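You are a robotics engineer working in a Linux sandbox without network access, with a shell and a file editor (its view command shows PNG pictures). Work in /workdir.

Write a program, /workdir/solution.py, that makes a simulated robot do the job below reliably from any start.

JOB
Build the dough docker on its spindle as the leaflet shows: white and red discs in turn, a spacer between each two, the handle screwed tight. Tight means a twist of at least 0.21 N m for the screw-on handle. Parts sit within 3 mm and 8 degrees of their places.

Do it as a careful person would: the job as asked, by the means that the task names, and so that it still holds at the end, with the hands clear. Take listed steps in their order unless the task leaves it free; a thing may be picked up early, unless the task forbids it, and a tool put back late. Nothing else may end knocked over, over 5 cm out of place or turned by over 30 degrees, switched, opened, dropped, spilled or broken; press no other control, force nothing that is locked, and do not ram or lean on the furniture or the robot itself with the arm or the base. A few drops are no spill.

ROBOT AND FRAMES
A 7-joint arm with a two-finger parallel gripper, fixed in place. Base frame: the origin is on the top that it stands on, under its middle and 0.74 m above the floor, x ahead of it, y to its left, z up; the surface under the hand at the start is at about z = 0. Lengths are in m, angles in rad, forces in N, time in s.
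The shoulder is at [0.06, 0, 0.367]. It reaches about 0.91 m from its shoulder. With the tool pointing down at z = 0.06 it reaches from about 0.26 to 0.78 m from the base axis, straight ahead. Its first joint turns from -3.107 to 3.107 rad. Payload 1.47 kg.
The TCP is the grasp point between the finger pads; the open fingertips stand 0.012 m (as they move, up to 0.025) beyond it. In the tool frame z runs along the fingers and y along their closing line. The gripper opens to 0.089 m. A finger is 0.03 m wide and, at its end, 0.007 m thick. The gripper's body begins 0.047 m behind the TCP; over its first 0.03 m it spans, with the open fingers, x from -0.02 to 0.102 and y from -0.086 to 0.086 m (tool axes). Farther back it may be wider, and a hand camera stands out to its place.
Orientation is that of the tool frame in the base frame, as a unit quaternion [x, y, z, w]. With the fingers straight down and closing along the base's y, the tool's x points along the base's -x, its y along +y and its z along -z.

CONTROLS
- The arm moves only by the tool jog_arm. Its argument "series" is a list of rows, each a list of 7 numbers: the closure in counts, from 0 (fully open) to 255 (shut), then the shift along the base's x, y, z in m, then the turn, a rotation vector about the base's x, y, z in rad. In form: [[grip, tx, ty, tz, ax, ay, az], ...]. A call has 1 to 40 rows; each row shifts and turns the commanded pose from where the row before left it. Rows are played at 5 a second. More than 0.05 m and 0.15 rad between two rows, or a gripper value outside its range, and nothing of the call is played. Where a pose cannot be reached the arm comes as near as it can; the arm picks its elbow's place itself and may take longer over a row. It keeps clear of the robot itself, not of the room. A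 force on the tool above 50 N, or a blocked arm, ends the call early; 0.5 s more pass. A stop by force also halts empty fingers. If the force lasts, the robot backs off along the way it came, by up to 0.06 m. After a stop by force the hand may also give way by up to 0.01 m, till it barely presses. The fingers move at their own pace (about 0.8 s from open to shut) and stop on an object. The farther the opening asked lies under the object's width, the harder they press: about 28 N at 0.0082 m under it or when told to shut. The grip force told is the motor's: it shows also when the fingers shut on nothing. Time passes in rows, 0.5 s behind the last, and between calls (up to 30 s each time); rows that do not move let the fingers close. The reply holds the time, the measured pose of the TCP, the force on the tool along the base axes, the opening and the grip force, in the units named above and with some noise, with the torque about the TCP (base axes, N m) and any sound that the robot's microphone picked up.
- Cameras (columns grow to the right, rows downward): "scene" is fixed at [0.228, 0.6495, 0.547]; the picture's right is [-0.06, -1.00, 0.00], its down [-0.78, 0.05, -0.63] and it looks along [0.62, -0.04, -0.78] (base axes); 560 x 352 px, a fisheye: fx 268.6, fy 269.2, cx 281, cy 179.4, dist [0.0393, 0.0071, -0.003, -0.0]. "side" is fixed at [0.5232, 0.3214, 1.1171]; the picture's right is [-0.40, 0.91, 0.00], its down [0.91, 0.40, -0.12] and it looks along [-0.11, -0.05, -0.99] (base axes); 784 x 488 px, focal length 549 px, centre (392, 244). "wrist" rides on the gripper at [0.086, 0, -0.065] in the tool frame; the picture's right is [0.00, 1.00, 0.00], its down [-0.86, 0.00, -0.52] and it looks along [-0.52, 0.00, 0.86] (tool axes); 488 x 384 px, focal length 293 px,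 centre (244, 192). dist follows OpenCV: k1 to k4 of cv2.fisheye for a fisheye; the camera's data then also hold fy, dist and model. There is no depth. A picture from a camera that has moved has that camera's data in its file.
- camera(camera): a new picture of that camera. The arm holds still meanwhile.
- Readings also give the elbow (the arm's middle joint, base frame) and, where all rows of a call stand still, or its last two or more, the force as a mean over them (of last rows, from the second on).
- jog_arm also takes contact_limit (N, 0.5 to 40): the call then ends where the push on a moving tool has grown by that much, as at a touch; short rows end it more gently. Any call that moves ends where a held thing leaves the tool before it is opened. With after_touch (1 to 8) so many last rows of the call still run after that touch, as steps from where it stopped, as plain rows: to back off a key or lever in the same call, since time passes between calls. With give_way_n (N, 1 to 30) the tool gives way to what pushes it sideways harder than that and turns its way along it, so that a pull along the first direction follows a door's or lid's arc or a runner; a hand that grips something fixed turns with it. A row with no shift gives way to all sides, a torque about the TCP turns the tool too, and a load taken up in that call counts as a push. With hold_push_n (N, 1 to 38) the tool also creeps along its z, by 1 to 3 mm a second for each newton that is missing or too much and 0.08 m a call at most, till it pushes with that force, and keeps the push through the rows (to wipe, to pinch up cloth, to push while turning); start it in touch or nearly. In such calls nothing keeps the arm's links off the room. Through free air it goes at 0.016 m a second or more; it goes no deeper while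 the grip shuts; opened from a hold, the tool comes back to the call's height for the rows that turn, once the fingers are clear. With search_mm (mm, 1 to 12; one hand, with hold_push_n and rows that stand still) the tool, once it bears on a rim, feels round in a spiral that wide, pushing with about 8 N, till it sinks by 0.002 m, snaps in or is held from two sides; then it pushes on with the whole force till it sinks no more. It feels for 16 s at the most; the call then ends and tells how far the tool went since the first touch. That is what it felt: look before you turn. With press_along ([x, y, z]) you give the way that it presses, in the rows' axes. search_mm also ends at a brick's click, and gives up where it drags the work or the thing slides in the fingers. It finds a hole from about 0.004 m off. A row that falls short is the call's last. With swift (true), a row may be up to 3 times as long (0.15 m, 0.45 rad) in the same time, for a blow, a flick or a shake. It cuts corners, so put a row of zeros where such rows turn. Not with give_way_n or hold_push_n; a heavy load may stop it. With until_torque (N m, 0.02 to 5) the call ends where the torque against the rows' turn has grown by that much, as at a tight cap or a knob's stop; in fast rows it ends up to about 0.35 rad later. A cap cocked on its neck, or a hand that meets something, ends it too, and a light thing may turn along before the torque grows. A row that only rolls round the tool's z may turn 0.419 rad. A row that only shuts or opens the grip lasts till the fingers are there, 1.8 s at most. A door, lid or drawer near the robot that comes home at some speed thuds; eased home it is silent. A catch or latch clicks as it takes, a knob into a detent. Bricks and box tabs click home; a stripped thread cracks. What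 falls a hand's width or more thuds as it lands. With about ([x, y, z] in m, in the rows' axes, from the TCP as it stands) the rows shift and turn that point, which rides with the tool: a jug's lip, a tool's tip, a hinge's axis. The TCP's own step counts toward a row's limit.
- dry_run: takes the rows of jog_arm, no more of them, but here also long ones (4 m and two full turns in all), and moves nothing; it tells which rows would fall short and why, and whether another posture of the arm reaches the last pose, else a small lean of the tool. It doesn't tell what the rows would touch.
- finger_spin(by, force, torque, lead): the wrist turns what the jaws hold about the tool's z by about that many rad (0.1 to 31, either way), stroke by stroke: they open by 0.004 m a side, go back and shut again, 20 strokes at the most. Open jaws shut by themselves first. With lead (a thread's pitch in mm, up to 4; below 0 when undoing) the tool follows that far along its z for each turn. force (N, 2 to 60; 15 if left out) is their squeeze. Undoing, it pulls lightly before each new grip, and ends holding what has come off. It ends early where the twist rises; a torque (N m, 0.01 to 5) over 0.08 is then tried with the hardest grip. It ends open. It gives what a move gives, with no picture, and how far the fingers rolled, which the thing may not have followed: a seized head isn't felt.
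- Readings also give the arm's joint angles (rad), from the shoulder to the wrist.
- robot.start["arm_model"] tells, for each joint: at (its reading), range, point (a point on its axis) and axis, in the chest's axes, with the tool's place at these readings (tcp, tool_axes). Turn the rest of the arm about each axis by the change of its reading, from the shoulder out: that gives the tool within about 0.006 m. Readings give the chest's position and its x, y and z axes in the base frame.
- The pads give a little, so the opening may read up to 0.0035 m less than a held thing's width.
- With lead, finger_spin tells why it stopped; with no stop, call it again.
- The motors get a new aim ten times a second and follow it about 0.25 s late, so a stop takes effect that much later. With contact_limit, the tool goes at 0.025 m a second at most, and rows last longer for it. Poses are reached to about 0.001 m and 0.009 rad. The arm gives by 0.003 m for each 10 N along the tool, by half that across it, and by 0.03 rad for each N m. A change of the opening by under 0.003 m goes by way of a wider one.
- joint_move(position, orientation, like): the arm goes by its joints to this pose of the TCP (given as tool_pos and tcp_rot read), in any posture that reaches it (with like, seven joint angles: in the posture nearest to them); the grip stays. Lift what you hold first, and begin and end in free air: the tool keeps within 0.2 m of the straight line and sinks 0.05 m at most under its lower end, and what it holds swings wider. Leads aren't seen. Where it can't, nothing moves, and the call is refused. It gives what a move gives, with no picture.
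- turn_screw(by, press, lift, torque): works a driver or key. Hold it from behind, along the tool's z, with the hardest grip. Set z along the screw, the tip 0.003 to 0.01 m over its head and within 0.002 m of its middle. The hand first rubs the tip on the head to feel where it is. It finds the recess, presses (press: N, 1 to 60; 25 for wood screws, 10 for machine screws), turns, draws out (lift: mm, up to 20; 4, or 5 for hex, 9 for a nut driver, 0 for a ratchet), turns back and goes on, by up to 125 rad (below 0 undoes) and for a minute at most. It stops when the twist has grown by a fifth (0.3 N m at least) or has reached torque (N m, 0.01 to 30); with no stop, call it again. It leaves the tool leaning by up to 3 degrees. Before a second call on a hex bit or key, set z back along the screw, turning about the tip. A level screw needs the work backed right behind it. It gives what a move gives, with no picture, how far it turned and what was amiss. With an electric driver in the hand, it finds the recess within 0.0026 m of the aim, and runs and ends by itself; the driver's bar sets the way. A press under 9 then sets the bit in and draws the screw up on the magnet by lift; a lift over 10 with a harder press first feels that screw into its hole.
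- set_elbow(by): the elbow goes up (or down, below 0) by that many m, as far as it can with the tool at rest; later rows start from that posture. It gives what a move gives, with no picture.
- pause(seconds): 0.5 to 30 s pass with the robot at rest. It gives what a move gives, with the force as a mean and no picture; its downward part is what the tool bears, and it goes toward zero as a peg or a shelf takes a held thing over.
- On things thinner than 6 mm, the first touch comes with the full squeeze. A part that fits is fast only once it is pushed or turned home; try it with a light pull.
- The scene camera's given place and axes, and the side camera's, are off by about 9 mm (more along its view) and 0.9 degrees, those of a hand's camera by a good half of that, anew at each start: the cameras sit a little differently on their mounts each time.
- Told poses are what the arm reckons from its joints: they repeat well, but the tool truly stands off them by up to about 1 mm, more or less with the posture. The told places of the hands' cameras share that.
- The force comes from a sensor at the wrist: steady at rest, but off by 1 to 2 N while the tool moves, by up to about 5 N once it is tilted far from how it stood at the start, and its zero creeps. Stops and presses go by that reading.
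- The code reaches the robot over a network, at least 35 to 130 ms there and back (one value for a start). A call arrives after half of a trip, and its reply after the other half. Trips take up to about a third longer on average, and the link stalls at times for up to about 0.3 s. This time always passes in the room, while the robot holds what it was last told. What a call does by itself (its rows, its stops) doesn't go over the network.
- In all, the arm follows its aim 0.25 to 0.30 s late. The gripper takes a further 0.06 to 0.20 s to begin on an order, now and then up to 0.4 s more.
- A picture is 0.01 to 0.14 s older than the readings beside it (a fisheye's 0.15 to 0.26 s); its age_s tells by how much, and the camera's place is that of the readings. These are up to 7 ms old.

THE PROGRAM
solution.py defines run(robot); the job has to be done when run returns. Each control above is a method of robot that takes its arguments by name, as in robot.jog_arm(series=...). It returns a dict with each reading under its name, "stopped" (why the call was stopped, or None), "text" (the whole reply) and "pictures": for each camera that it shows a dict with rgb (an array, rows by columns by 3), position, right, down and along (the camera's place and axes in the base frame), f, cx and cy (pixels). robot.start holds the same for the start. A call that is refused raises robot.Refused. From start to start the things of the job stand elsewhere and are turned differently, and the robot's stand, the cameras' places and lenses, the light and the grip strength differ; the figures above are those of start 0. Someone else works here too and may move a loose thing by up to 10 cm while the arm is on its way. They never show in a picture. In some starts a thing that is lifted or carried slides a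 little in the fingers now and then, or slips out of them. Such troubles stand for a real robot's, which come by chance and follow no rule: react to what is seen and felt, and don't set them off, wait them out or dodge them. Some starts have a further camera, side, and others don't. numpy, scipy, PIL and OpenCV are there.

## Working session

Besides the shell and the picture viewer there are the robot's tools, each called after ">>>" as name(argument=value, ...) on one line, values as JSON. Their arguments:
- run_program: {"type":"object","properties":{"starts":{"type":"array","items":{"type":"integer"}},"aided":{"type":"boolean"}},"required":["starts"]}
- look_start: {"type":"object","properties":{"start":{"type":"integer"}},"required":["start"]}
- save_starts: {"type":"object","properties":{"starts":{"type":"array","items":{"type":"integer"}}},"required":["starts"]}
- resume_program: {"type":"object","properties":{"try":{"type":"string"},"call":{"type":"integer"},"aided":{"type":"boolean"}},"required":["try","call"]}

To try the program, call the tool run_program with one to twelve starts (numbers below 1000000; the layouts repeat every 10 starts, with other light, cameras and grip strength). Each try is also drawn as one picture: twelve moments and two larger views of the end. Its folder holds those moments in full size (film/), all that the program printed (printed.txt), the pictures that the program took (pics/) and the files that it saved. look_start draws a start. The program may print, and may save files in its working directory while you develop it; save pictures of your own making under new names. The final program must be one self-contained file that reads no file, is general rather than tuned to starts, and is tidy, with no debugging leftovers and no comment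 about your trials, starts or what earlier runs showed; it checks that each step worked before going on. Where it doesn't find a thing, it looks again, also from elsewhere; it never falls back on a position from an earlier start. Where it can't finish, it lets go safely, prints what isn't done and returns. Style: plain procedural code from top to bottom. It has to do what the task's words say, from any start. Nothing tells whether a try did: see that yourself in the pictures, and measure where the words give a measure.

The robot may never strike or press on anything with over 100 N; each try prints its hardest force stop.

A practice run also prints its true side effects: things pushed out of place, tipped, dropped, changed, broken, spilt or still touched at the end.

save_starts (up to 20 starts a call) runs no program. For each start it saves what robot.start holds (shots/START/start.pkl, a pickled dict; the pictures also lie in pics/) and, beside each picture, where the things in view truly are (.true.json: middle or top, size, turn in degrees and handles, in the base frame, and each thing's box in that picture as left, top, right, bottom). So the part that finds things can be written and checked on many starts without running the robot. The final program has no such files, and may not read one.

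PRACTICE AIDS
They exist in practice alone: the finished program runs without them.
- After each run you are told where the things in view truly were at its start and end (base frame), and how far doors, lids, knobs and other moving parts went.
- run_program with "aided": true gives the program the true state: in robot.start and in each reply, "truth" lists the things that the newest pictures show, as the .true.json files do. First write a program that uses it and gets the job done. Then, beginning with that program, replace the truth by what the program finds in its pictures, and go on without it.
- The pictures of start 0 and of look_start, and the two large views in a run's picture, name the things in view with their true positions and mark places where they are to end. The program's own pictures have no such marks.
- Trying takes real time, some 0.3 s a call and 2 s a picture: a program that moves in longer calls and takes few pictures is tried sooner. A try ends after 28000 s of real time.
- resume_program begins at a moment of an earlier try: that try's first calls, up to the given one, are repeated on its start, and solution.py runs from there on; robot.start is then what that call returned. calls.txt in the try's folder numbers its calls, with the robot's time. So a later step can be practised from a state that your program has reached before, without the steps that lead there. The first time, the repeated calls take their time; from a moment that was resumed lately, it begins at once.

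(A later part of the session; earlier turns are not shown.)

View /workdir/w/m_side.png

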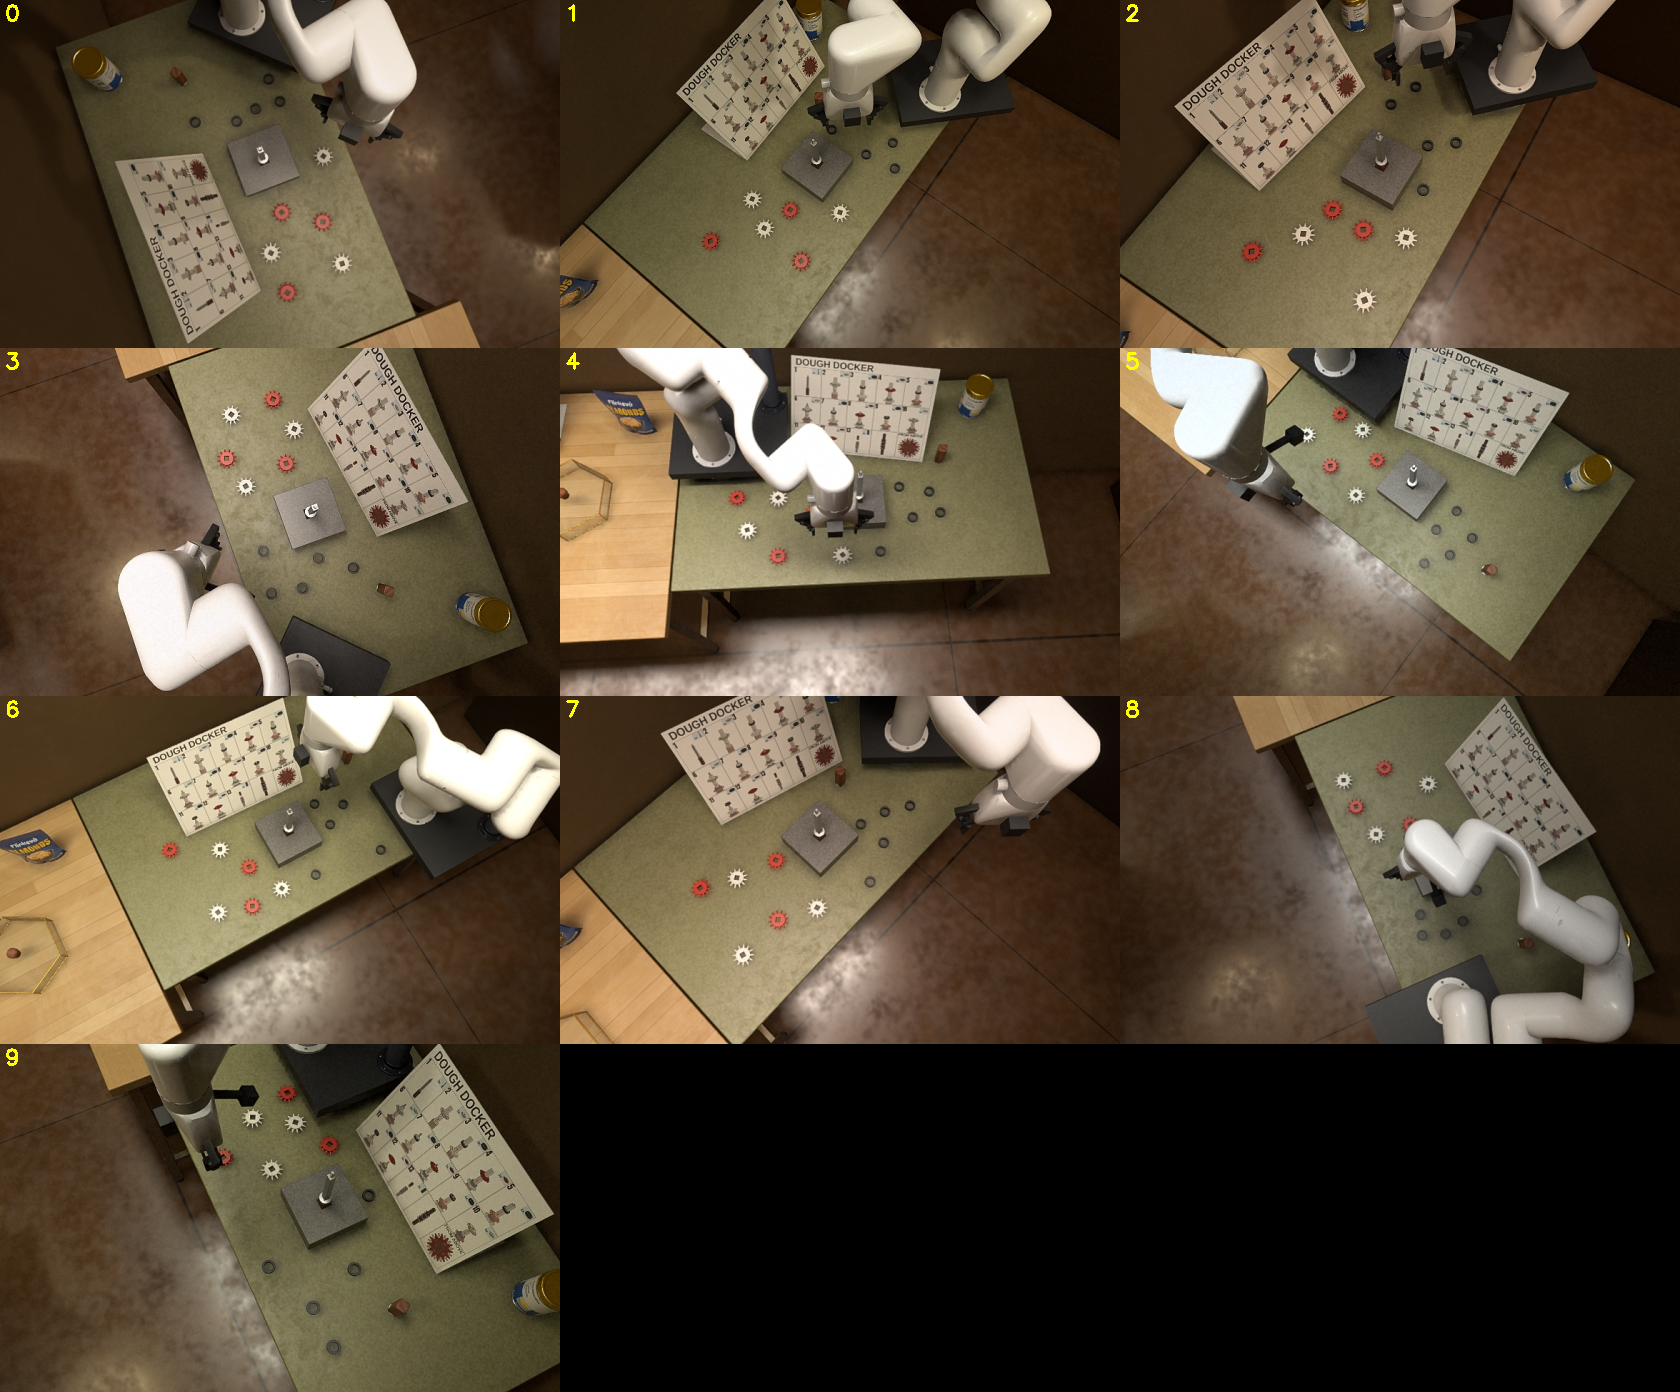

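View /workdir/w/m_scene.png

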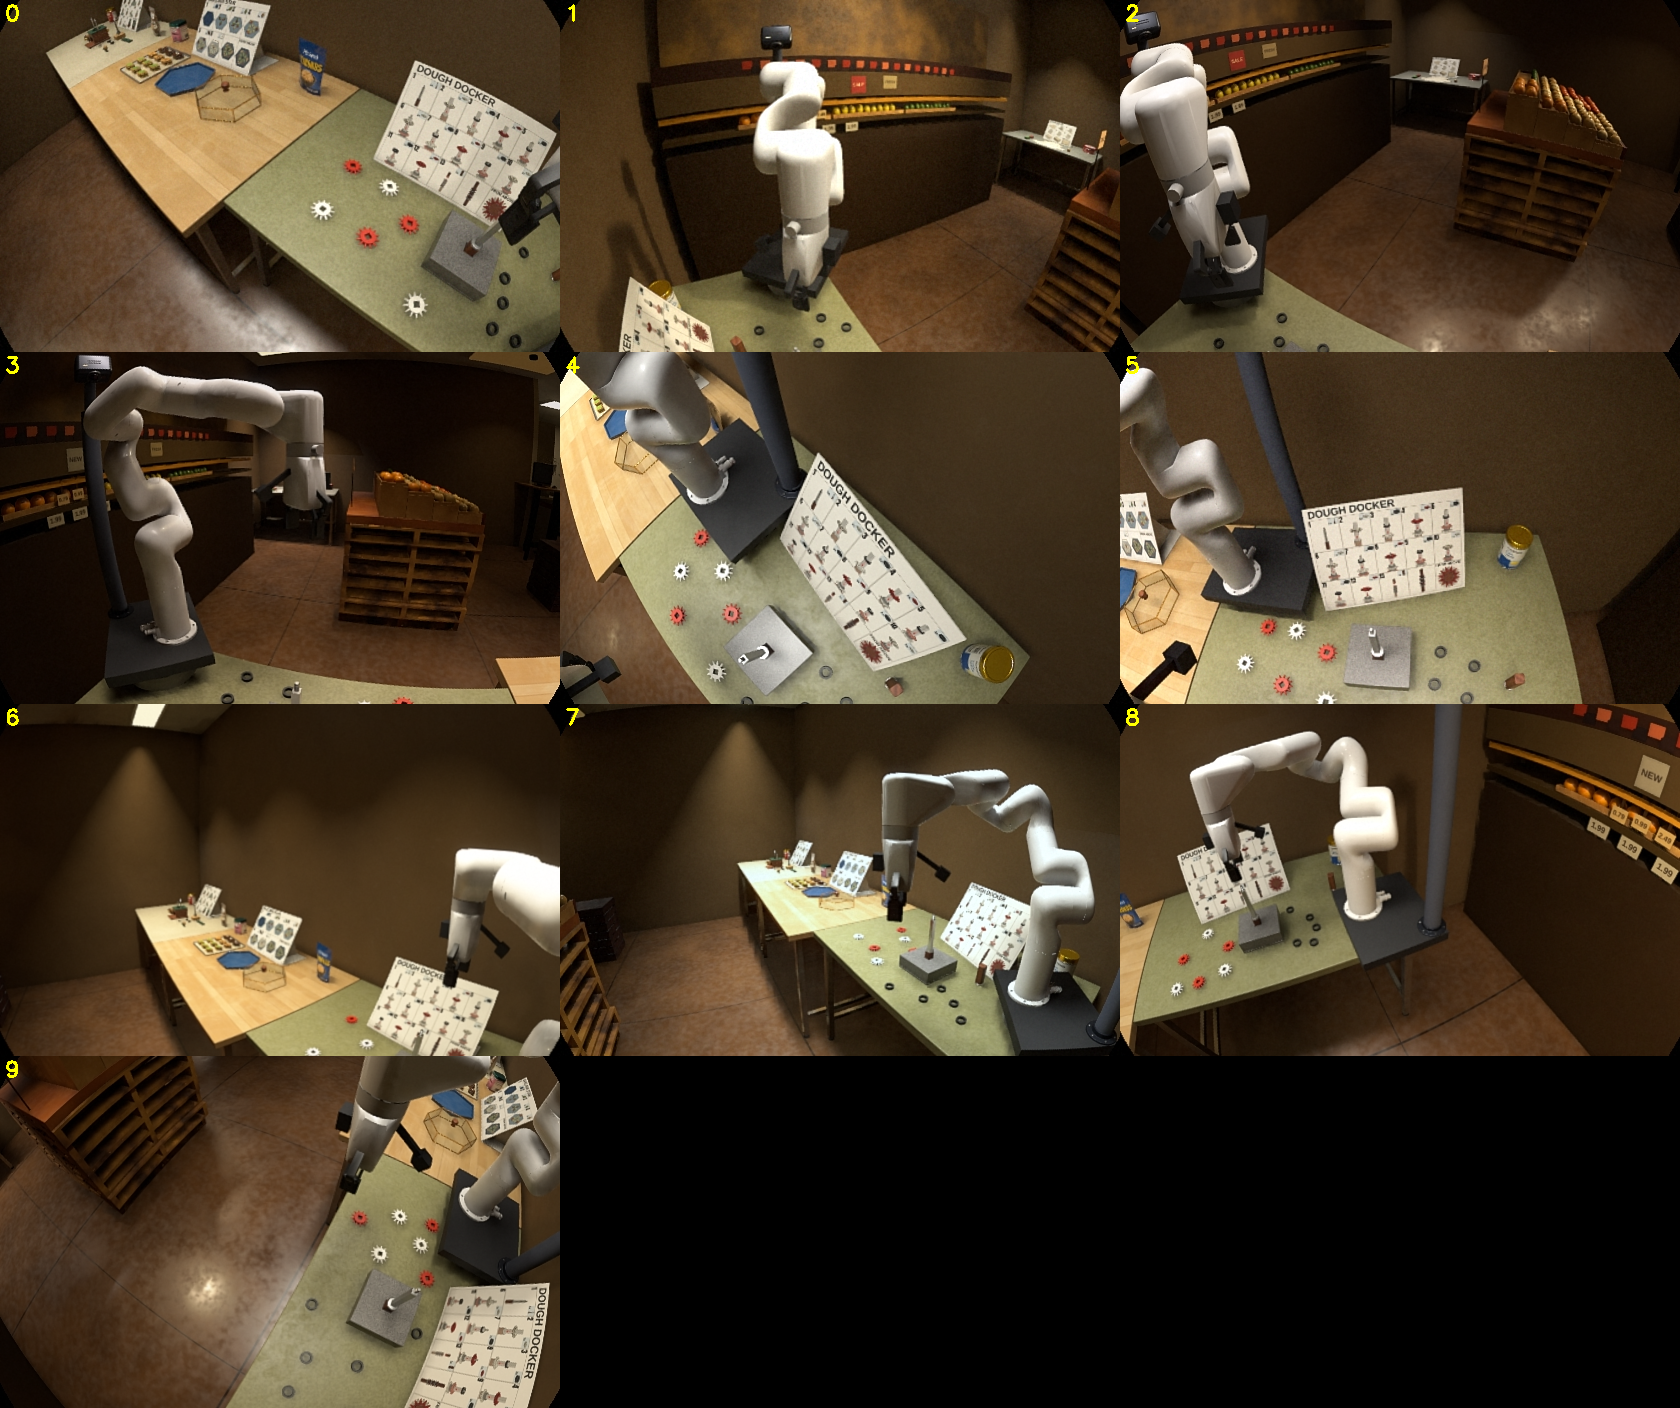

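View /workdir/w/m_wrist.png

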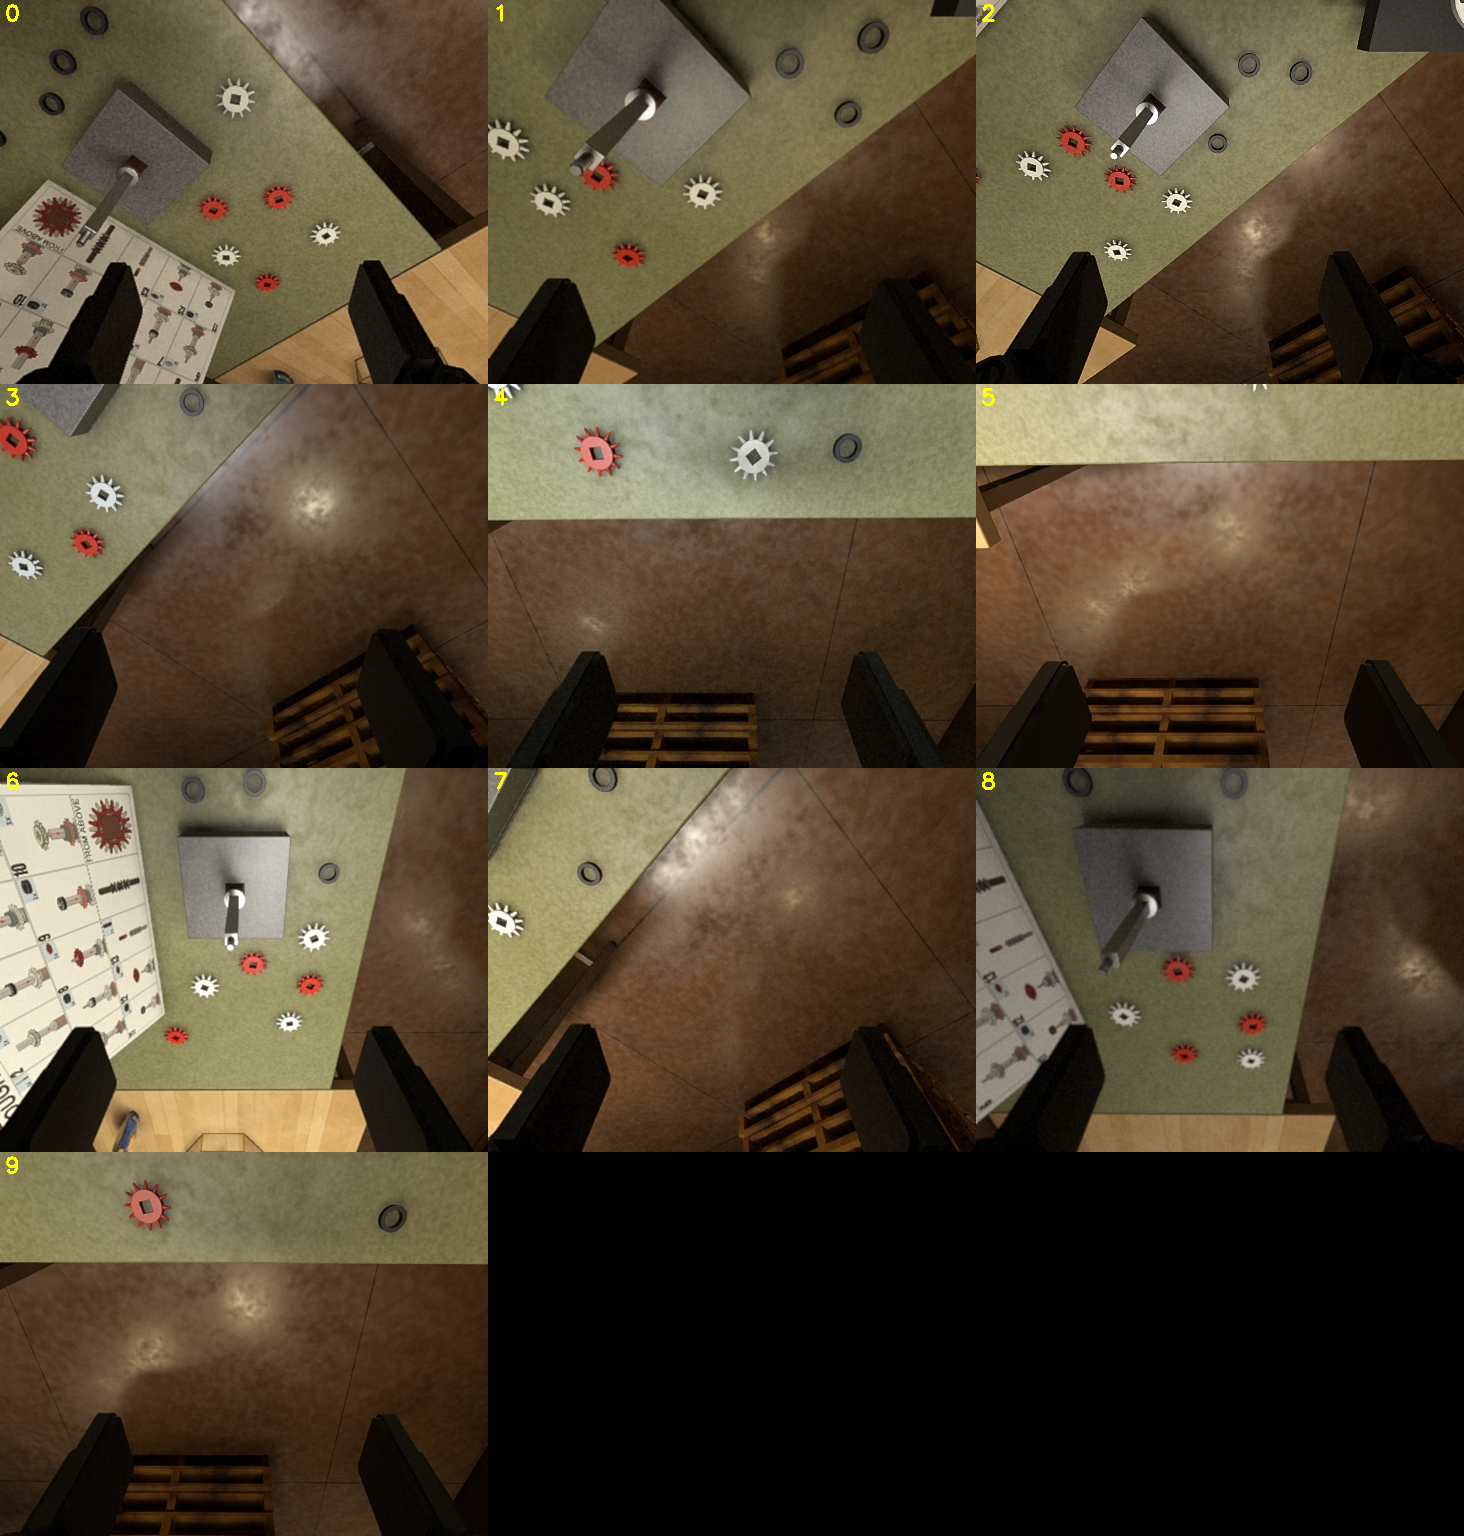

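```bash
cd /workdir; cat > w/lib0.py <<'E'
import numpy as np, cv2
from scipy.spatial.transform import Rotation as Rot
CAM_P=np.array([0.086,0,-0.065]); 
def down(yaw):
    return Rot.from_euler('z',yaw)*Rot.from_quat([0,1,0,0])
class S: pass
def init(robot):
    S.r=robot; S.last=robot.start; S.p=np.array(robot.start['tool_pos']); S.R=Rot.from_quat(robot.start['tcp_rot']); S.g=0
def go(p,R=None,g=None,step=0.04,astep=0.14,tail=0,**kw):
    p=np.array(p,float); R=S.R if R is None else R; g=S.g if g is None else g
    d=p-S.p; w=(R*S.R.inv()).as_rotvec()
    n=int(max(1,np.ceil(np.linalg.norm(d)/step),np.ceil(np.linalg.norm(w)/astep)))
    rows=[[g,*(d/n).tolist(),*(w/n).tolist()]]*n+[[g,0,0,0,0,0,0]]*tail
    while rows:
        r=S.r.jog_arm(series=rows[:40],**kw); rows=rows[40:]
    S.last=r; S.g=g
    S.p=p; S.R=R
    if r['stopped']: S.p=np.array(r['tool_pos']); S.R=Rot.from_quat(r['tcp_rot'])
    print('go',p.round(4),'->',r['tool_pos'],'F',r['ft_force'],'T',r['ft_torque'],'w',r['width'],r['stopped'],list(r['pictures']) if r.get('pictures') else None)
    return r
def look(cam,target,yaw=None):
    cam=np.array(cam,float); a=np.array(target)-cam; a/=np.linalg.norm(a)
    if yaw is None: yaw=np.arctan2(a[1],a[0])
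    right=np.array([-np.sin(yaw),np.cos(yaw),0]); right-=a*(right@a); right/=np.linalg.norm(right)
    dn=np.cross(a,right)
    Rc=np.c_[right,dn,a]
    Tc=np.array([[0,1,0],[-0.856,0,-0.517],[-0.517,0,0.856]]).T
    R=Rot.from_matrix(Rc@Tc.T)
    return cam-R.apply(CAM_P),R
E
cat > w/e1.py <<'E'
def run(robot):
    init(robot)
    print(robot.start.keys())
    r=go([0.42,-0.05,0.40],down(-np.pi/2)); print(r['text'])
    for cam,t in [([0.5,-0.03,0.33],[0.5,-0.376,0.133]),([0.58,-0.19,0.30],[0.58,-0.39,0.17]),([0.42,-0.21,0.33],[0.42,-0.39,0.17]),([0.58,-0.17,0.2],[0.58,-0.32,0.06]),([0.34,-0.2,0.22],[0.38,-0.32,0.06])]:
        p,R=look(cam,t)
        print(p,R.apply([0,0,1]))
        go([S.p[0],S.p[1]+0.03,0.36]); go([p[0],p[1]+0.03,0.36],R)
        go(p,R); robot.camera(camera='wrist')
    go([S.p[0],S.p[1]+0.03,0.36])
    go([0.43,-0.13,0.36],down(0))
    for z in [0.30,0.26,0.245]:
        go([0.43,-0.13,z]); robot.camera(camera='wrist')
    go([0.43,-0.13,0.30]); go([0.52,-0.06,0.30])
    for xy in [(0.586,-0.099),(0.531,0.01),(0.415,0.021)]:
        go([xy[0],xy[1],0.12]); robot.camera(camera='wrist'); go([xy[0],xy[1],0.03]); robot.camera(camera='wrist'); go([xy[0],xy[1],0.12])
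    go([0.35,0.0,0.33]); go([0.127,-0.273,0.33],down(-1.1)); go([0.127,-0.273,0.11]);robot.camera(camera='wrist')
E
cat w/lib0.py w/e1.py > solution.py
```

```text
(no output)
```

>>> run_program(starts=[6], aided=true)

```text
start 6: the program ran to its end; ended at 47 s after 50 calls; force stops 0; side effects: none; picture: runs/002_start6/film.png
truly, at the start (base frame, m): pin disc middle [0.531, 0.01, 0.006], turned -154.0 degrees; spacer ring middle [0.415, 0.021, 0.005], turned 156.0 degrees; pin disc middle [0.586, -0.099, 0.006], turned 173.0 degrees; spacer ring middle [0.291, -0.101, 0.005], turned -180.0 degrees; pin disc middle [0.639, -0.195, 0.006], turned -116.0 degrees; spacer ring middle [0.194, 0.05, 0.005], turned -155.0 degrees; pin disc middle [0.636, 0.016, 0.006], turned -117.0 degrees; spacer ring middle [0.299, -0.188, 0.005], turned -169.0 degrees; pin disc middle [0.736, -0.018, 0.006], turned -81.0 degrees; spacer ring middle [0.218, -0.141, 0.005], turned -173.0 degrees; pin disc middle [0.778, -0.27, 0.006], turned -45.0 degrees; screw-on handle middle [0.127, -0.273, 0.039], turned 179.0 degrees; docker spindle middle [0.43, -0.13, 0.12], turned -180.0 degrees; granite holder middle [0.43, -0.13, 0.028], turned -180.0 degrees; leaflet middle [0.5, -0.376, 0.133], turned 178.0 degrees
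truly, at the end (base frame, m): pin disc middle [0.531, 0.01, 0.006], turned -154.0 degrees; spacer ring middle [0.415, 0.021, 0.005], turned 156.0 degrees; pin disc middle [0.586, -0.099, 0.006], turned 173.0 degrees; spacer ring middle [0.291, -0.101, 0.005], turned -180.0 degrees; pin disc middle [0.639, -0.195, 0.006], turned -116.0 degrees; spacer ring middle [0.194, 0.05, 0.005], turned -155.0 degrees; pin disc middle [0.636, 0.016, 0.006], turned -117.0 degrees; spacer ring middle [0.299, -0.188, 0.005], turned -169.0 degrees; pin disc middle [0.736, -0.018, 0.006], turned -81.0 degrees; spacer ring middle [0.218, -0.141, 0.005], turned -173.0 degrees; pin disc middle [0.778, -0.27, 0.006], turned -45.0 degrees; screw-on handle middle [0.127, -0.273, 0.039], turned 179.0 degrees
  0.36  ] -> [0.4049, -0.045, 0.4168] F [-0.1, -0.1, 0.2] T [0.01, -0.02, -0.01] w 0.0887 None None
go [ 0.3696 -0.2587  0.36  ] -> [0.2206, -0.0605, 0.4159] F [-0.3, 0.3, 0.2] T [-0.05, -0.04, -0.01] w 0.0887 None None
go [ 0.3696 -0.2887  0.1663] -> [0.2206, -0.0774, 0.3099] F [0.0, 0.1, 0.0] T [-0.01, -0.01, -0.01] w 0.0887 None None
go [ 0.3696 -0.2587  0.36  ] -> [0.2208, -0.0469, 0.5031] F [0.2, 0.2, -0.3] T [-0.01, 0.02, 0.01] w 0.0887 None None
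go [ 0.43 -0.13  0.36] -> [0.2811, 0.0813, 0.5035] F [-0.4, 0.4, -0.3] T [-0.06, -0.05, 0.03] w 0.0887 None None
go [ 0.43 -0.13  0.3 ] -> [0.2808, 0.0816, 0.4432] F [-0.3, 0.3, -0.2] T [-0.04, -0.03, 0.02] w 0.0887 None None
go [ 0.43 -0.13  0.26] -> [0.2811, 0.0813, 0.4028] F [-0.1, 0.3, -0.2] T [-0.04, -0.01, 0.02] w 0.0887 None None
go [ 0.43  -0.13   0.245] -> [0.2807, 0.0808, 0.388] F [-0.3, 0.4, 0.0] T [-0.04, -0.05, 0.04] w 0.0887 None None
go [ 0.43 -0.13  0.3 ] -> [0.2808, 0.0814, 0.4438] F [-0.1, 0.7, -0.4] T [-0.08, -0.01, 0.05] w 0.0887 None None
go [ 0.52 -0.06  0.3 ] -> [0.3716, 0.1512, 0.4435] F [-0.2, 0.6, -0.2] T [-0.07, -0.04, 0.06] w 0.0887 None None
go [ 0.586 -0.099  0.12 ] -> [0.4375, 0.1121, 0.2628] F [-0.4, 0.8, -0.1] T [-0.1, -0.06, 0.06] w 0.0887 None None
go [ 0.586 -0.099  0.03 ] -> [0.4372, 0.1126, 0.1732] F [-0.4, 0.3, -0.2] T [-0.03, -0.05, 0.03] w 0.0887 None None
go [ 0.586 -0.099  0.12 ] -> [0.4367, 0.1122, 0.2634] F [-0.4, 0.6, -0.1] T [-0.06, -0.07, 0.03] w 0.0887 None None
go [0.531 0.01  0.12 ] -> [0.382, 0.2211, 0.263] F [-0.5, 0.3, -0.2] T [-0.02, -0.07, 0.03] w 0.0887 None None
go [0.531 0.01  0.03 ] -> [0.3819, 0.2207, 0.1729] F [-0.2, 0.3, -0.1] T [-0.04, -0.03, 0.04] w 0.0887 None None
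go [0.531 0.01  0.12 ] -> [0.382, 0.2212, 0.2635] F [-0.3, 0.3, -0.3] T [-0.04, -0.03, 0.02] w 0.0887 None None
go [0.415 0.021 0.12 ] -> [0.2658, 0.2313, 0.2632] F [-0.5, 0.6, -0.3] T [-0.07, -0.06, 0.04] w 0.0887 None None
go [0.415 0.021 0.03 ] -> [0.2661, 0.2323, 0.173] F [-0.3, 0.4, 0.0] T [-0.06, -0.05, 0.04] w 0.0887 None None
go [0.415 0.021 0.12 ] -> [0.2658, 0.2323, 0.2636] F [-0.3, 0.5, -0.7] T [-0.07, -0.02, 0.03] w 0.0887 None None
go [0.35 0.   0.33] -> [0.2012, 0.2109, 0.4736] F [-0.1, 0.3, -0.5] T [-0.04, -0.02, 0.02] w 0.0887 None None
go [ 0.127 -0.273  0.33 ] -> [-0.0223, -0.0618, 0.473] F [-0.4, -0.3, -0.5] T [0.03, -0.05, -0.03] w 0.0887 None None
go [ 0.127 -0.273  0.11 ] -> [-0.0222, -0.0615, 0.4123] F [-0.2, 0.1, 0.0] T [0.0, -0.03, -0.01] w 0.0887 None None
```

```bash
cd /workdir; ls runs runs/002_start6 runs/002_start6/*/; head -c 5000 runs/002_start6/printed.txt; head -c 3000 runs/002_start6/calls.txt
```

```text
runs:
002_start6

runs/002_start6:
calls.txt
film
film.png
pics
printed.txt
solution.py

runs/002_start6/film/:
00_0s.png
01_5s.png
02_11s.png
03_11s.png
04_17s.png
05_22s.png
06_27s.png
07_32s.png
08_37s.png
09_37s.png
10_43s.png
11_47s.png

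runs/002_start6/pics/:
000_scene.json
000_scene.png
000_side.json
000_side.png
000_wrist.json
000_wrist.png
006_wrist.json
006_wrist.png
010_wrist.json
010_wrist.png
015_wrist.json
015_wrist.png
019_wrist.json
019_wrist.png
024_wrist.json
024_wrist.png
029_wrist.json
029_wrist.png
031_wrist.json
031_wrist.png
034_wrist.json
034_wrist.png
038_wrist.json
038_wrist.png
041_wrist.json
041_wrist.png
044_wrist.json
044_wrist.png
046_wrist.json
046_wrist.png
050_wrist.json
050_wrist.png
052_wrist.json
052_wrist.png
058_wrist.json
058_wrist.png
dict_keys(['stopped', 'text', 'clock', 'tool_pos', 'tcp_rot', 'ft_force', 'ft_torque', 'width', 'grasp_force', 'joint angles', 'elbow', 'chest position', 'chest axes', 'truth', 'pictures', 'arm_model'])
go [ 0.42 -0.05  0.4 ] -> [0.4148, -0.0581, 0.402] F [0.2, -0.1, 0.2] T [0.01, 0.03, -0.01] w 0.0887 None None
clock: 3.0
tool_pos: [0.4148, -0.0581, 0.402]
tcp_rot: [0.644, 0.765, 0.0, 0.0]
ft_force: [0.2, -0.1, 0.2]
ft_torque: [0.01, 0.03, -0.01]
width: 0.0887
grasp_force: 0.0
joint angles: [-2.592, -1.861, 0.436, 2.025, 1.274, 2.705, 3.06]
elbow: [0.3232, 0.1348, 0.3291]
out of reach, approached as far as the arm can: row 12 (row 12: the arm would meet the robot's body; short by 0.007 m and 0.14 rad)
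joints allow a turn about the tool's z of: [0.0, -6.283]
chest position: [-0.0001, -0.0, 0.367]
chest axes: [[1.0, -0.0001, 0.0], [0.0001, 1.0, 0.0], [0.0, 0.0, 1.0]]
[ 0.5        -0.13678567  0.31524128] [-3.60822483e-16 -4.88066317e-01 -8.72806548e-01]
go [ 0.42 -0.02  0.36] -> [0.4147, -0.0579, 0.4022] F [0.0, -0.3, 0.2] T [0.05, -0.01, -0.01] w 0.0887 None None
go [ 0.5    -0.1068  0.36  ] -> [0.4146, -0.0579, 0.4022] F [0.2, 0.0, 0.1] T [0.0, 0.03, -0.01] w 0.0887 None None
go [ 0.5    -0.1368  0.3152] -> [0.4146, -0.0875, 0.3567] F [-0.2, 0.1, 0.2] T [-0.03, -0.02, -0.01] w 0.0887 None None
[ 0.58       -0.29573409  0.27899281] [-8.32667268e-17 -4.35943309e-01 -8.99974128e-01]
go [ 0.5    -0.1068  0.36  ] -> [0.4145, -0.057, 0.4015] F [0.2, -0.1, -0.2] T [0.01, 0.01, 0.0] w 0.0887 None None
go [ 0.58   -0.2657  0.36  ] -> [0.4205, -0.0692, 0.402] F [0.0, 0.0, -0.1] T [-0.01, -0.01, 0.01] w 0.0887 None None
go [ 0.58   -0.2957  0.279 ] -> [0.4203, -0.0792, 0.3747] F [0.1, 0.2, 0.0] T [-0.03, -0.01, 0.01] w 0.0887 None None
[ 0.42       -0.31139776  0.2934009 ] [ 5.55111512e-17 -2.96302568e-01 -9.55094125e-01]
go [ 0.58   -0.2657  0.36  ] -> [0.4202, -0.0689, 0.4026] F [-0.1, 0.1, -0.1] T [-0.01, -0.03, -0.01] w 0.0887 None None
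go [ 0.42   -0.2814  0.36  ] -> [0.2603, -0.0837, 0.4021] F [0.3, -0.2, 0.1] T [0.03, 0.04, 0.0] w 0.0887 None None
go [ 0.42   -0.3114  0.2934] -> [0.2598, -0.1146, 0.3361] F [0.2, -0.1, -0.1] T [0.02, 0.04, 0.0] w 0.0887 None None
[ 0.58       -0.27047907  0.16094932] [ 1.11022302e-16 -2.73021361e-01 -9.62007971e-01]
go [ 0.42   -0.2814  0.36  ] -> [0.2602, -0.0842, 0.4026] F [0.3, 0.3, 0.1] T [-0.03, 0.04, 0.0] w 0.0887 None None
go [ 0.58   -0.2405  0.36  ] -> [0.4056, -0.0465, 0.4023] F [-0.1, 0.6, -0.1] T [-0.07, -0.02, -0.01] w 0.0887 None None
go [ 0.58   -0.2705  0.1609] -> [0.4055, -0.0553, 0.3474] F [0.3, 0.2, 0.2] T [-0.04, 0.04, 0.01] w 0.0887 None None
[ 0.36955676 -0.28867027  0.16628797] [ 0.039623   -0.118869   -0.99211903]
go [ 0.58   -0.2405  0.36  ] -> [0.4049, -0.045, 0.4168] F [-0.1, -0.1, 0.2] T [0.01, -0.02, -0.01] w 0.0887 None None
go [ 0.3696 -0.2587  0.36  ] -> [0.2206, -0.0605, 0.4159] F [-0.3, 0.3, 0.2] T [-0.05, -0.04, -0.01] w 0.0887 None None
go [ 0.3696 -0.2887  0.1663] -> [0.2206, -0.0774, 0.3099] F [0.0, 0.1, 0.0] T [-0.01, -0.01, -0.01] w 0.0887 None None
go [ 0.3696 -0.2587  0.36  ] -> [0.2208, -0.0469, 0.5031] F [0.2, 0.2, -0.3] T [-0.01, 0.02, 0.01] w 0.0887 None None
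go [ 0.43 -0.13  0.36] -> [0.2811, 0.0813, 0.5035] F [-0.4, 0.4, -0.3] T [-0.06, -0.05, 0.03] w 0.0887 None None
go [ 0.43 -0.13  0.3 ] -> [0.2808, 0.0816, 0.4432] F [-0.3, 0.3, -0.2] T [-0.04, -0.03, 0.02] w 0.0887 None None
go [ 0.43 -0.13  0.26] -> [0.2811, 0.0813, 0.4028] F [-0.1, 0.3, -0.2] T [-0.04, -0.01, 0.02] w 0.0887 None None
go [ 0.43  -0.13   0.245] -> [0.2807, 0.0808, 0.388] F [-0.3, 0.4, 0.0] T [-0.04, -0.05, 0.04] w 0.0887 None None
go [ 0.43 -0.13  0.3 ] -> [0.2808, 0.0814, 0.4438] F [-0.1, 0.7, -0.4] T [-0.08, -0.01, 0.05] w 0.0887 None None
go [ 0.52 -0.06  0.3 ] -> [0.3716, 0.1512, 0.4435] F [-0.2, 0.6, -0.2] T [-0.07, -0.04, 0.06] w 0.0887 None None
go [ 0.586 -0.099  0.12 ] -> [0.4375, 0.1121, 0.2628] F [-0.4, 0.8, -0.1] T [-0.1, -0.06, 0.06] w 0.0887 None None
go [ 0.586 -0.099  0.03 ] -> [0.4372, 0.1126, 0.1732] F [-0.4, 0.3, -0.2] T [-0.03, -0.05, 0.03] w 0.0887 None None
go [ 0.586 -0.099  0.12 ] -> [0.4367, 0.1122, 0.2634] F [-0.4, 0.6, -0.1] T [-0.06, -0.07, 0.03] w 0.0887 None None
go [0.531 0.01  0.12 ] -> [0.382, 0.2211, 0.263] F [-0.5, 0.3, -0.2] T [-0.02, -0.07, 0.03] w 0.0887 None None
go [0.531 0.01  0.03 ] -> [0.3819, 0.2207, 0.1729] F [-0.2, 0.3, -0.1] T [-0.04, -0.03, 0.04] w 0.0887 None None
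go [0.531 0.01  0.12 ] -> [0.382, 0.2212, 0.2635] F [-0.3, 0.3, -0.3] T [-0.04, -0.03, 0.02] w 0.0887 None None
go [0.415 0.021 0.12 ] -> [0.2658, 0.2313, 0.2632] F [-0.5, 0.6, -0.3] T [-0.07, -0.06, 0.04] w 0.0887 None None
go [0.415 0.021 0.03 ] -> [0.2661, 0.2323, 0.173] F [-0.3, 0.4, 0.0] T [-0.06, -0.05, 0.04] w 0.0887 None None
go [0.415 0.021 0.12 ] -> [0.2658, 0.2323, 0.2636] F [-0.3, 0.5, -0.7] T [-0.07, -0.02, 0.03] w 0.0887 None None
go [0.35 0.   0.33] -> [0.2012, 0.2109, 0.4736] F [-0.1, 0.3, -0.5] T [-0.04, -0.02, 0.02] w 0.0887 None None1 3.0 s jog_arm
2 3.7 s jog_arm
3 4.5 s jog_arm
4 5.5 s jog_arm
5 5.5 s camera
6 6.5 s jog_arm
7 7.3 s jog_arm
8 8.2 s jog_arm
9 8.3 s camera
10 9.3 s jog_arm
11 10.8 s jog_arm
12 11.8 s jog_arm
13 11.8 s camera
14 12.8 s jog_arm
15 14.5 s jog_arm
16 15.4 s jog_arm
17 15.5 s camera
18 16.7 s jog_arm
19 18.4 s jog_arm
20 20.5 s jog_arm
21 20.5 s camera
22 22.1 s jog_arm
23 24.5 s jog_arm
24 25.6 s jog_arm
25 25.6 s camera
26 26.4 s jog_arm
27 26.4 s camera
28 27.2 s jog_arm
29 27.3 s camera
30 28.2 s jog_arm
31 29.4 s jog_arm
32 31.1 s jog_arm
33 31.2 s camera
34 32.4 s jog_arm
35 32.4 s camera
36 33.6 s jog_arm
37 35.0 s jog_arm
38 35.0 s camera
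39 36.2 s jog_arm
40 36.2 s camera
41 37.4 s jog_arm
42 38.6 s jog_arm
43 38.6 s camera
44 39.8 s jog_arm
45 39.8 s camera
46 41.0 s jog_arm
47 42.8 s jog_arm
48 45.1 s jog_arm
49 47.3 s jog_arm
50 47.3 s camera
```

View /workdir/runs/002_start6/film.png

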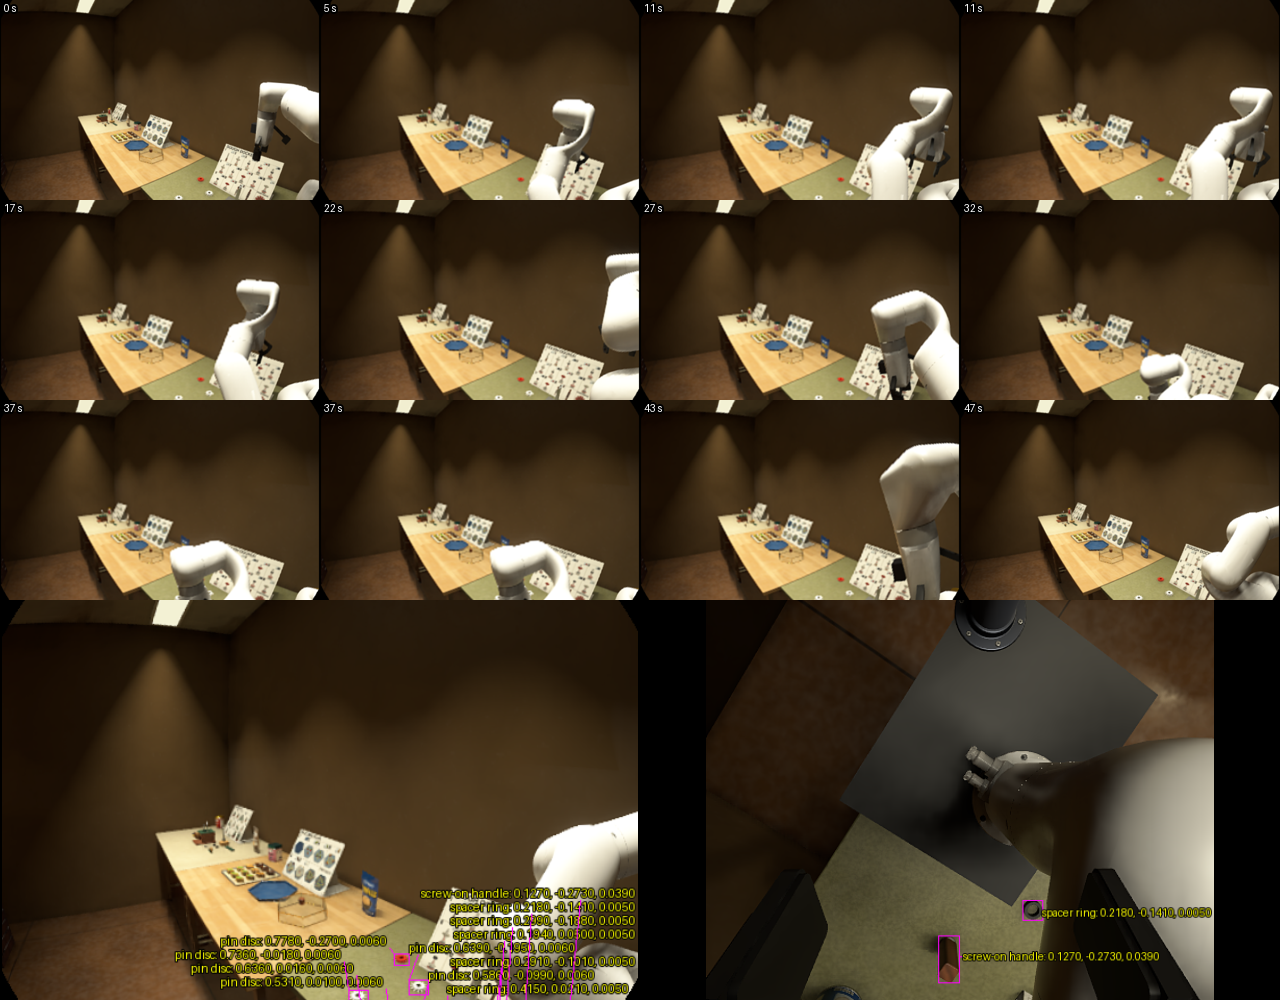

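```bash
cd /workdir; cat > w/lib0.py <<'E'
import numpy as np, cv2, pickle
from scipy.spatial.transform import Rotation as Rot
from scipy.optimize import least_squares
CAM_P=np.array([0.086,0,-0.065]); 
def down(yaw):
    return Rot.from_euler('z',yaw)*Rot.from_quat([0,1,0,0])
class S: pass
def init(robot):
    S.r=robot; S.last=robot.start; S.p=np.array(robot.start['tool_pos']); S.R=Rot.from_quat(robot.start['tcp_rot']); S.g=0; S.n=0
    S.m=robot.start.get('arm_model')
def fk(q):
    m=S.m; R=np.eye(3); t=np.zeros(3); pts=[]
    for i in range(7):
        a=np.array(m['axis'][i]); a=a/np.linalg.norm(a); p=np.array(m['point'][i])
        pts.append(R@p+t+[0,0,0.367])
        Ri=Rot.from_rotvec(a*(q[i]-m['at'][i])).as_matrix()
        t=t+R@(p-Ri@p); R=R@Ri
    return R@np.array(m['tcp'])+t+[0,0,0.367], R@np.array(m['tool_axes']).T, pts
def ik(p,R):
    az=np.arctan2(p[1],p[0]-0.06); Rm=R.as_matrix()
    yaw=np.arctan2(-Rm[0,1],Rm[1,1])
    j7=(az-yaw+np.pi+np.pi)%(2*np.pi)-np.pi
    q0=np.array([az,0.3,0,1.6,0,1.2,j7])
    def f(q):
        a,b,_=fk(q); return np.r_[a-p,0.3*Rot.from_matrix(b@Rm.T).as_rotvec(),0.002*q[2]]
    s=least_squares(f,q0); return s.x,np.linalg.norm(s.fun[:6])
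def sync(r):
    S.last=r; S.p=np.array(r['tool_pos']); S.R=Rot.from_quat(r['tcp_rot'])
def extra(r):
    return ' | '.join(l for l in r['text'].split('\n') if not l.startswith(('clock','tool_pos','tcp_rot','ft_','width','grasp_f','joint angles','elbow','chest','truth')))
def jm(p,R):
    q,e=ik(np.array(p),R)
    r=S.r.joint_move(position=list(map(float,p)),orientation=R.as_quat().tolist(),like=q.tolist()); sync(r)
    print('jm',np.round(p,4),q.round(2),round(e,4),'->',r['tool_pos'],r['joint angles'],extra(r))
    return r
def go(p,R=None,g=None,step=0.04,astep=0.14,tail=0,**kw):
    p=np.array(p,float); R=S.R if R is None else R; g=S.g if g is None else g
    d=p-S.p; w=(R*S.R.inv()).as_rotvec()
    n=int(max(1,np.ceil(np.linalg.norm(d)/step),np.ceil(np.linalg.norm(w)/astep)))
    rows=[[g,*(d/n).tolist(),*(w/n).tolist()]]*n+[[g,0,0,0,0,0,0]]*tail
    while rows:
        r=S.r.jog_arm(series=rows[:40],**kw); rows=rows[40:]
    S.last=r; S.g=g
    S.p=p; S.R=R
    if r['stopped'] or 'out of reach' in r['text']: sync(r)
    print('go',p.round(4),'->',r['tool_pos'],'F',r['ft_force'],'T',r['ft_torque'],'w',r['width'],r['grasp_force'],r['stopped'],extra(r))
    return r
def shot(name=None):
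    r=S.r.camera(camera='wrist'); S.n+=1
    pickle.dump(r,open(f'shot_{name or S.n}.pkl','wb'))
    return r
def look(cam,target,yaw=None):
    cam=np.array(cam,float); a=np.array(target)-cam; a/=np.linalg.norm(a)
    if yaw is None: yaw=np.arctan2(a[1],a[0])
    right=np.array([-np.sin(yaw),np.cos(yaw),0]); right-=a*(right@a); right/=np.linalg.norm(right)
    dn=np.cross(a,right)
    Rc=np.c_[right,dn,a]
    Tc=np.array([[0,1,0],[-0.856,0,-0.517],[-0.517,0,0.856]]).T
    R=Rot.from_matrix(Rc@Tc.T)
    return cam-R.apply(CAM_P),R
E
cat > w/e1.py <<'E'
def run(robot):
    init(robot)
    jm([0.42,-0.05,0.40],down(-np.pi/2))
    for cam,t in [([0.5,-0.03,0.33],[0.5,-0.376,0.133]),([0.58,-0.17,0.30],[0.58,-0.39,0.17]),([0.42,-0.19,0.33],[0.42,-0.39,0.17]),([0.58,-0.15,0.2],[0.58,-0.32,0.06]),([0.34,-0.18,0.22],[0.38,-0.32,0.06])]:
        p,R=look(cam,t)
        go([S.p[0],S.p[1]+0.03,0.36]); go([p[0],p[1]+0.03,0.36],R)
        go(p,R); shot()
    go([S.p[0],S.p[1]+0.03,0.36])
    go([0.43,-0.13,0.36],down(-np.pi/2))
    for z in [0.30,0.26,0.245]:
        go([0.43,-0.13,z]); shot()
    go([0.43,-0.13,0.30]); go([0.52,-0.06,0.30]);go([0.52,-0.06,0.30],down(np.pi)*Rot.from_rotvec([0,0,-0.1]))
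    for xy in [(0.586,-0.099),(0.531,0.01),(0.415,0.021)]:
        go([xy[0],xy[1],0.12]); shot(); go([xy[0],xy[1],0.03]); shot(); go([xy[0],xy[1],0.12])
    go([0.35,0.0,0.33]); jm([0.127,-0.273,0.33],down(2.0)); go([0.127,-0.273,0.11]);shot()
    robot.camera(camera='side')
E
cat w/lib0.py w/e1.py > solution.py
```

```text
(no output)
```

>>> run_program(starts=[6], aided=true)

```text
start 6: the program crashed; ended at 50 s after 49 calls; force stops 0; side effects: none; picture: runs/003_start6/film.png
truly, at the start (base frame, m): pin disc middle [0.531, 0.01, 0.006], turned -154.0 degrees; spacer ring middle [0.415, 0.021, 0.005], turned 156.0 degrees; pin disc middle [0.586, -0.099, 0.006], turned 173.0 degrees; spacer ring middle [0.291, -0.101, 0.005], turned -180.0 degrees; pin disc middle [0.639, -0.195, 0.006], turned -116.0 degrees; spacer ring middle [0.194, 0.05, 0.005], turned -155.0 degrees; pin disc middle [0.636, 0.016, 0.006], turned -117.0 degrees; spacer ring middle [0.299, -0.188, 0.005], turned -169.0 degrees; pin disc middle [0.736, -0.018, 0.006], turned -81.0 degrees; spacer ring middle [0.218, -0.141, 0.005], turned -173.0 degrees; pin disc middle [0.778, -0.27, 0.006], turned -45.0 degrees; screw-on handle middle [0.127, -0.273, 0.039], turned 179.0 degrees; docker spindle middle [0.43, -0.13, 0.12], turned -180.0 degrees; granite holder middle [0.43, -0.13, 0.028], turned -180.0 degrees; leaflet middle [0.5, -0.376, 0.133], turned 178.0 degrees
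truly, at the end (base frame, m): pin disc middle [0.531, 0.01, 0.006], turned -154.0 degrees; spacer ring middle [0.415, 0.021, 0.005], turned 156.0 degrees; pin disc middle [0.586, -0.099, 0.006], turned 173.0 degrees; spacer ring middle [0.291, -0.101, 0.005], turned -180.0 degrees; pin disc middle [0.639, -0.195, 0.006], turned -116.0 degrees; spacer ring middle [0.194, 0.05, 0.005], turned -155.0 degrees; pin disc middle [0.636, 0.016, 0.006], turned -117.0 degrees; spacer ring middle [0.299, -0.188, 0.005], turned -169.0 degrees; pin disc middle [0.736, -0.018, 0.006], turned -81.0 degrees; spacer ring middle [0.218, -0.141, 0.005], turned -173.0 degrees; pin disc middle [0.778, -0.27, 0.006], turned -45.0 degrees; screw-on handle middle [0.127, -0.273, 0.039], turned 179.0 degrees; docker spindle middle [0.43, -0.13, 0.12], turned -180.0 degrees; granite holder middle [0.43, -0.13, 0.028], turned -180.0 degrees
93]
go [ 0.586 -0.099  0.12 ] -> [0.5857, -0.0989, 0.1203] F [0.2, -0.2, 0.3] T [0.04, 0.0, 0.0] w 0.0887 0.2 None joints allow a turn about the tool's z of: [4.014, -3.491]
go [ 0.586 -0.099  0.03 ] -> [0.5859, -0.0988, 0.0309] F [0.5, -0.3, 0.2] T [0.05, 0.05, -0.01] w 0.0887 0.0 None joints allow a turn about the tool's z of: [4.014, -3.491]
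go [ 0.586 -0.099  0.12 ] -> [0.5848, -0.099, 0.12] F [0.3, 0.2, 0.2] T [-0.04, 0.03, 0.0] w 0.0887 0.0 None joints allow a turn about the tool's z of: [4.014, -3.491]
go [0.531 0.01  0.12 ] -> [0.5302, 0.0093, 0.1208] F [0.0, -0.2, -0.1] T [0.03, -0.01, 0.0] w 0.0887 0.0 None joints allow a turn about the tool's z of: [3.84, -3.665]
go [0.531 0.01  0.03 ] -> [0.5303, 0.01, 0.0303] F [0.3, 0.0, 0.2] T [0.0, 0.02, -0.01] w 0.0887 0.1 None joints allow a turn about the tool's z of: [3.84, -3.665]
go [0.531 0.01  0.12 ] -> [0.5301, 0.01, 0.1213] F [0.1, 0.2, 0.0] T [-0.03, 0.0, 0.0] w 0.0887 0.1 None joints allow a turn about the tool's z of: [3.84, -3.665]
go [0.415 0.021 0.12 ] -> [0.4135, 0.0208, 0.1208] F [0.2, 0.0, -0.2] T [0.01, 0.04, 0.01] w 0.0887 0.1 None joints allow a turn about the tool's z of: [3.142, -3.142]
go [0.415 0.021 0.03 ] -> [0.4146, 0.0206, 0.0304] F [-0.2, 0.3, 0.0] T [-0.04, -0.04, 0.01] w 0.0887 0.0 None joints allow a turn about the tool's z of: [4.014, -4.014]
go [0.415 0.021 0.12 ] -> [0.414, 0.0216, 0.1206] F [0.2, 0.1, 0.0] T [0.01, 0.01, -0.01] w 0.0887 0.1 None joints allow a turn about the tool's z of: [3.142, -3.142]
go [0.35 0.   0.33] -> [0.3495, 0.0, 0.3301] F [0.4, -0.1, 0.4] T [0.02, 0.06, 0.0] w 0.0887 0.0 None joints allow a turn about the tool's z of: [2.967, -4.189]
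Traceback (most recent call last):
  File "solution.py", line 75, in run
    go([0.35,0.0,0.33]); jm([0.127,-0.273,0.33],down(2.0)); go([0.127,-0.273,0.11]);shot()
                         ~~^^^^^^^^^^^^^^^^^^^^^^^^^^^^^^^
  File "solution.py", line 33, in jm
    r=S.r.joint_move(position=list(map(float,p)),orientation=R.as_quat().tolist(),like=q.tolist()); sync(r)
Refused: it found no way there; nothing moved
```

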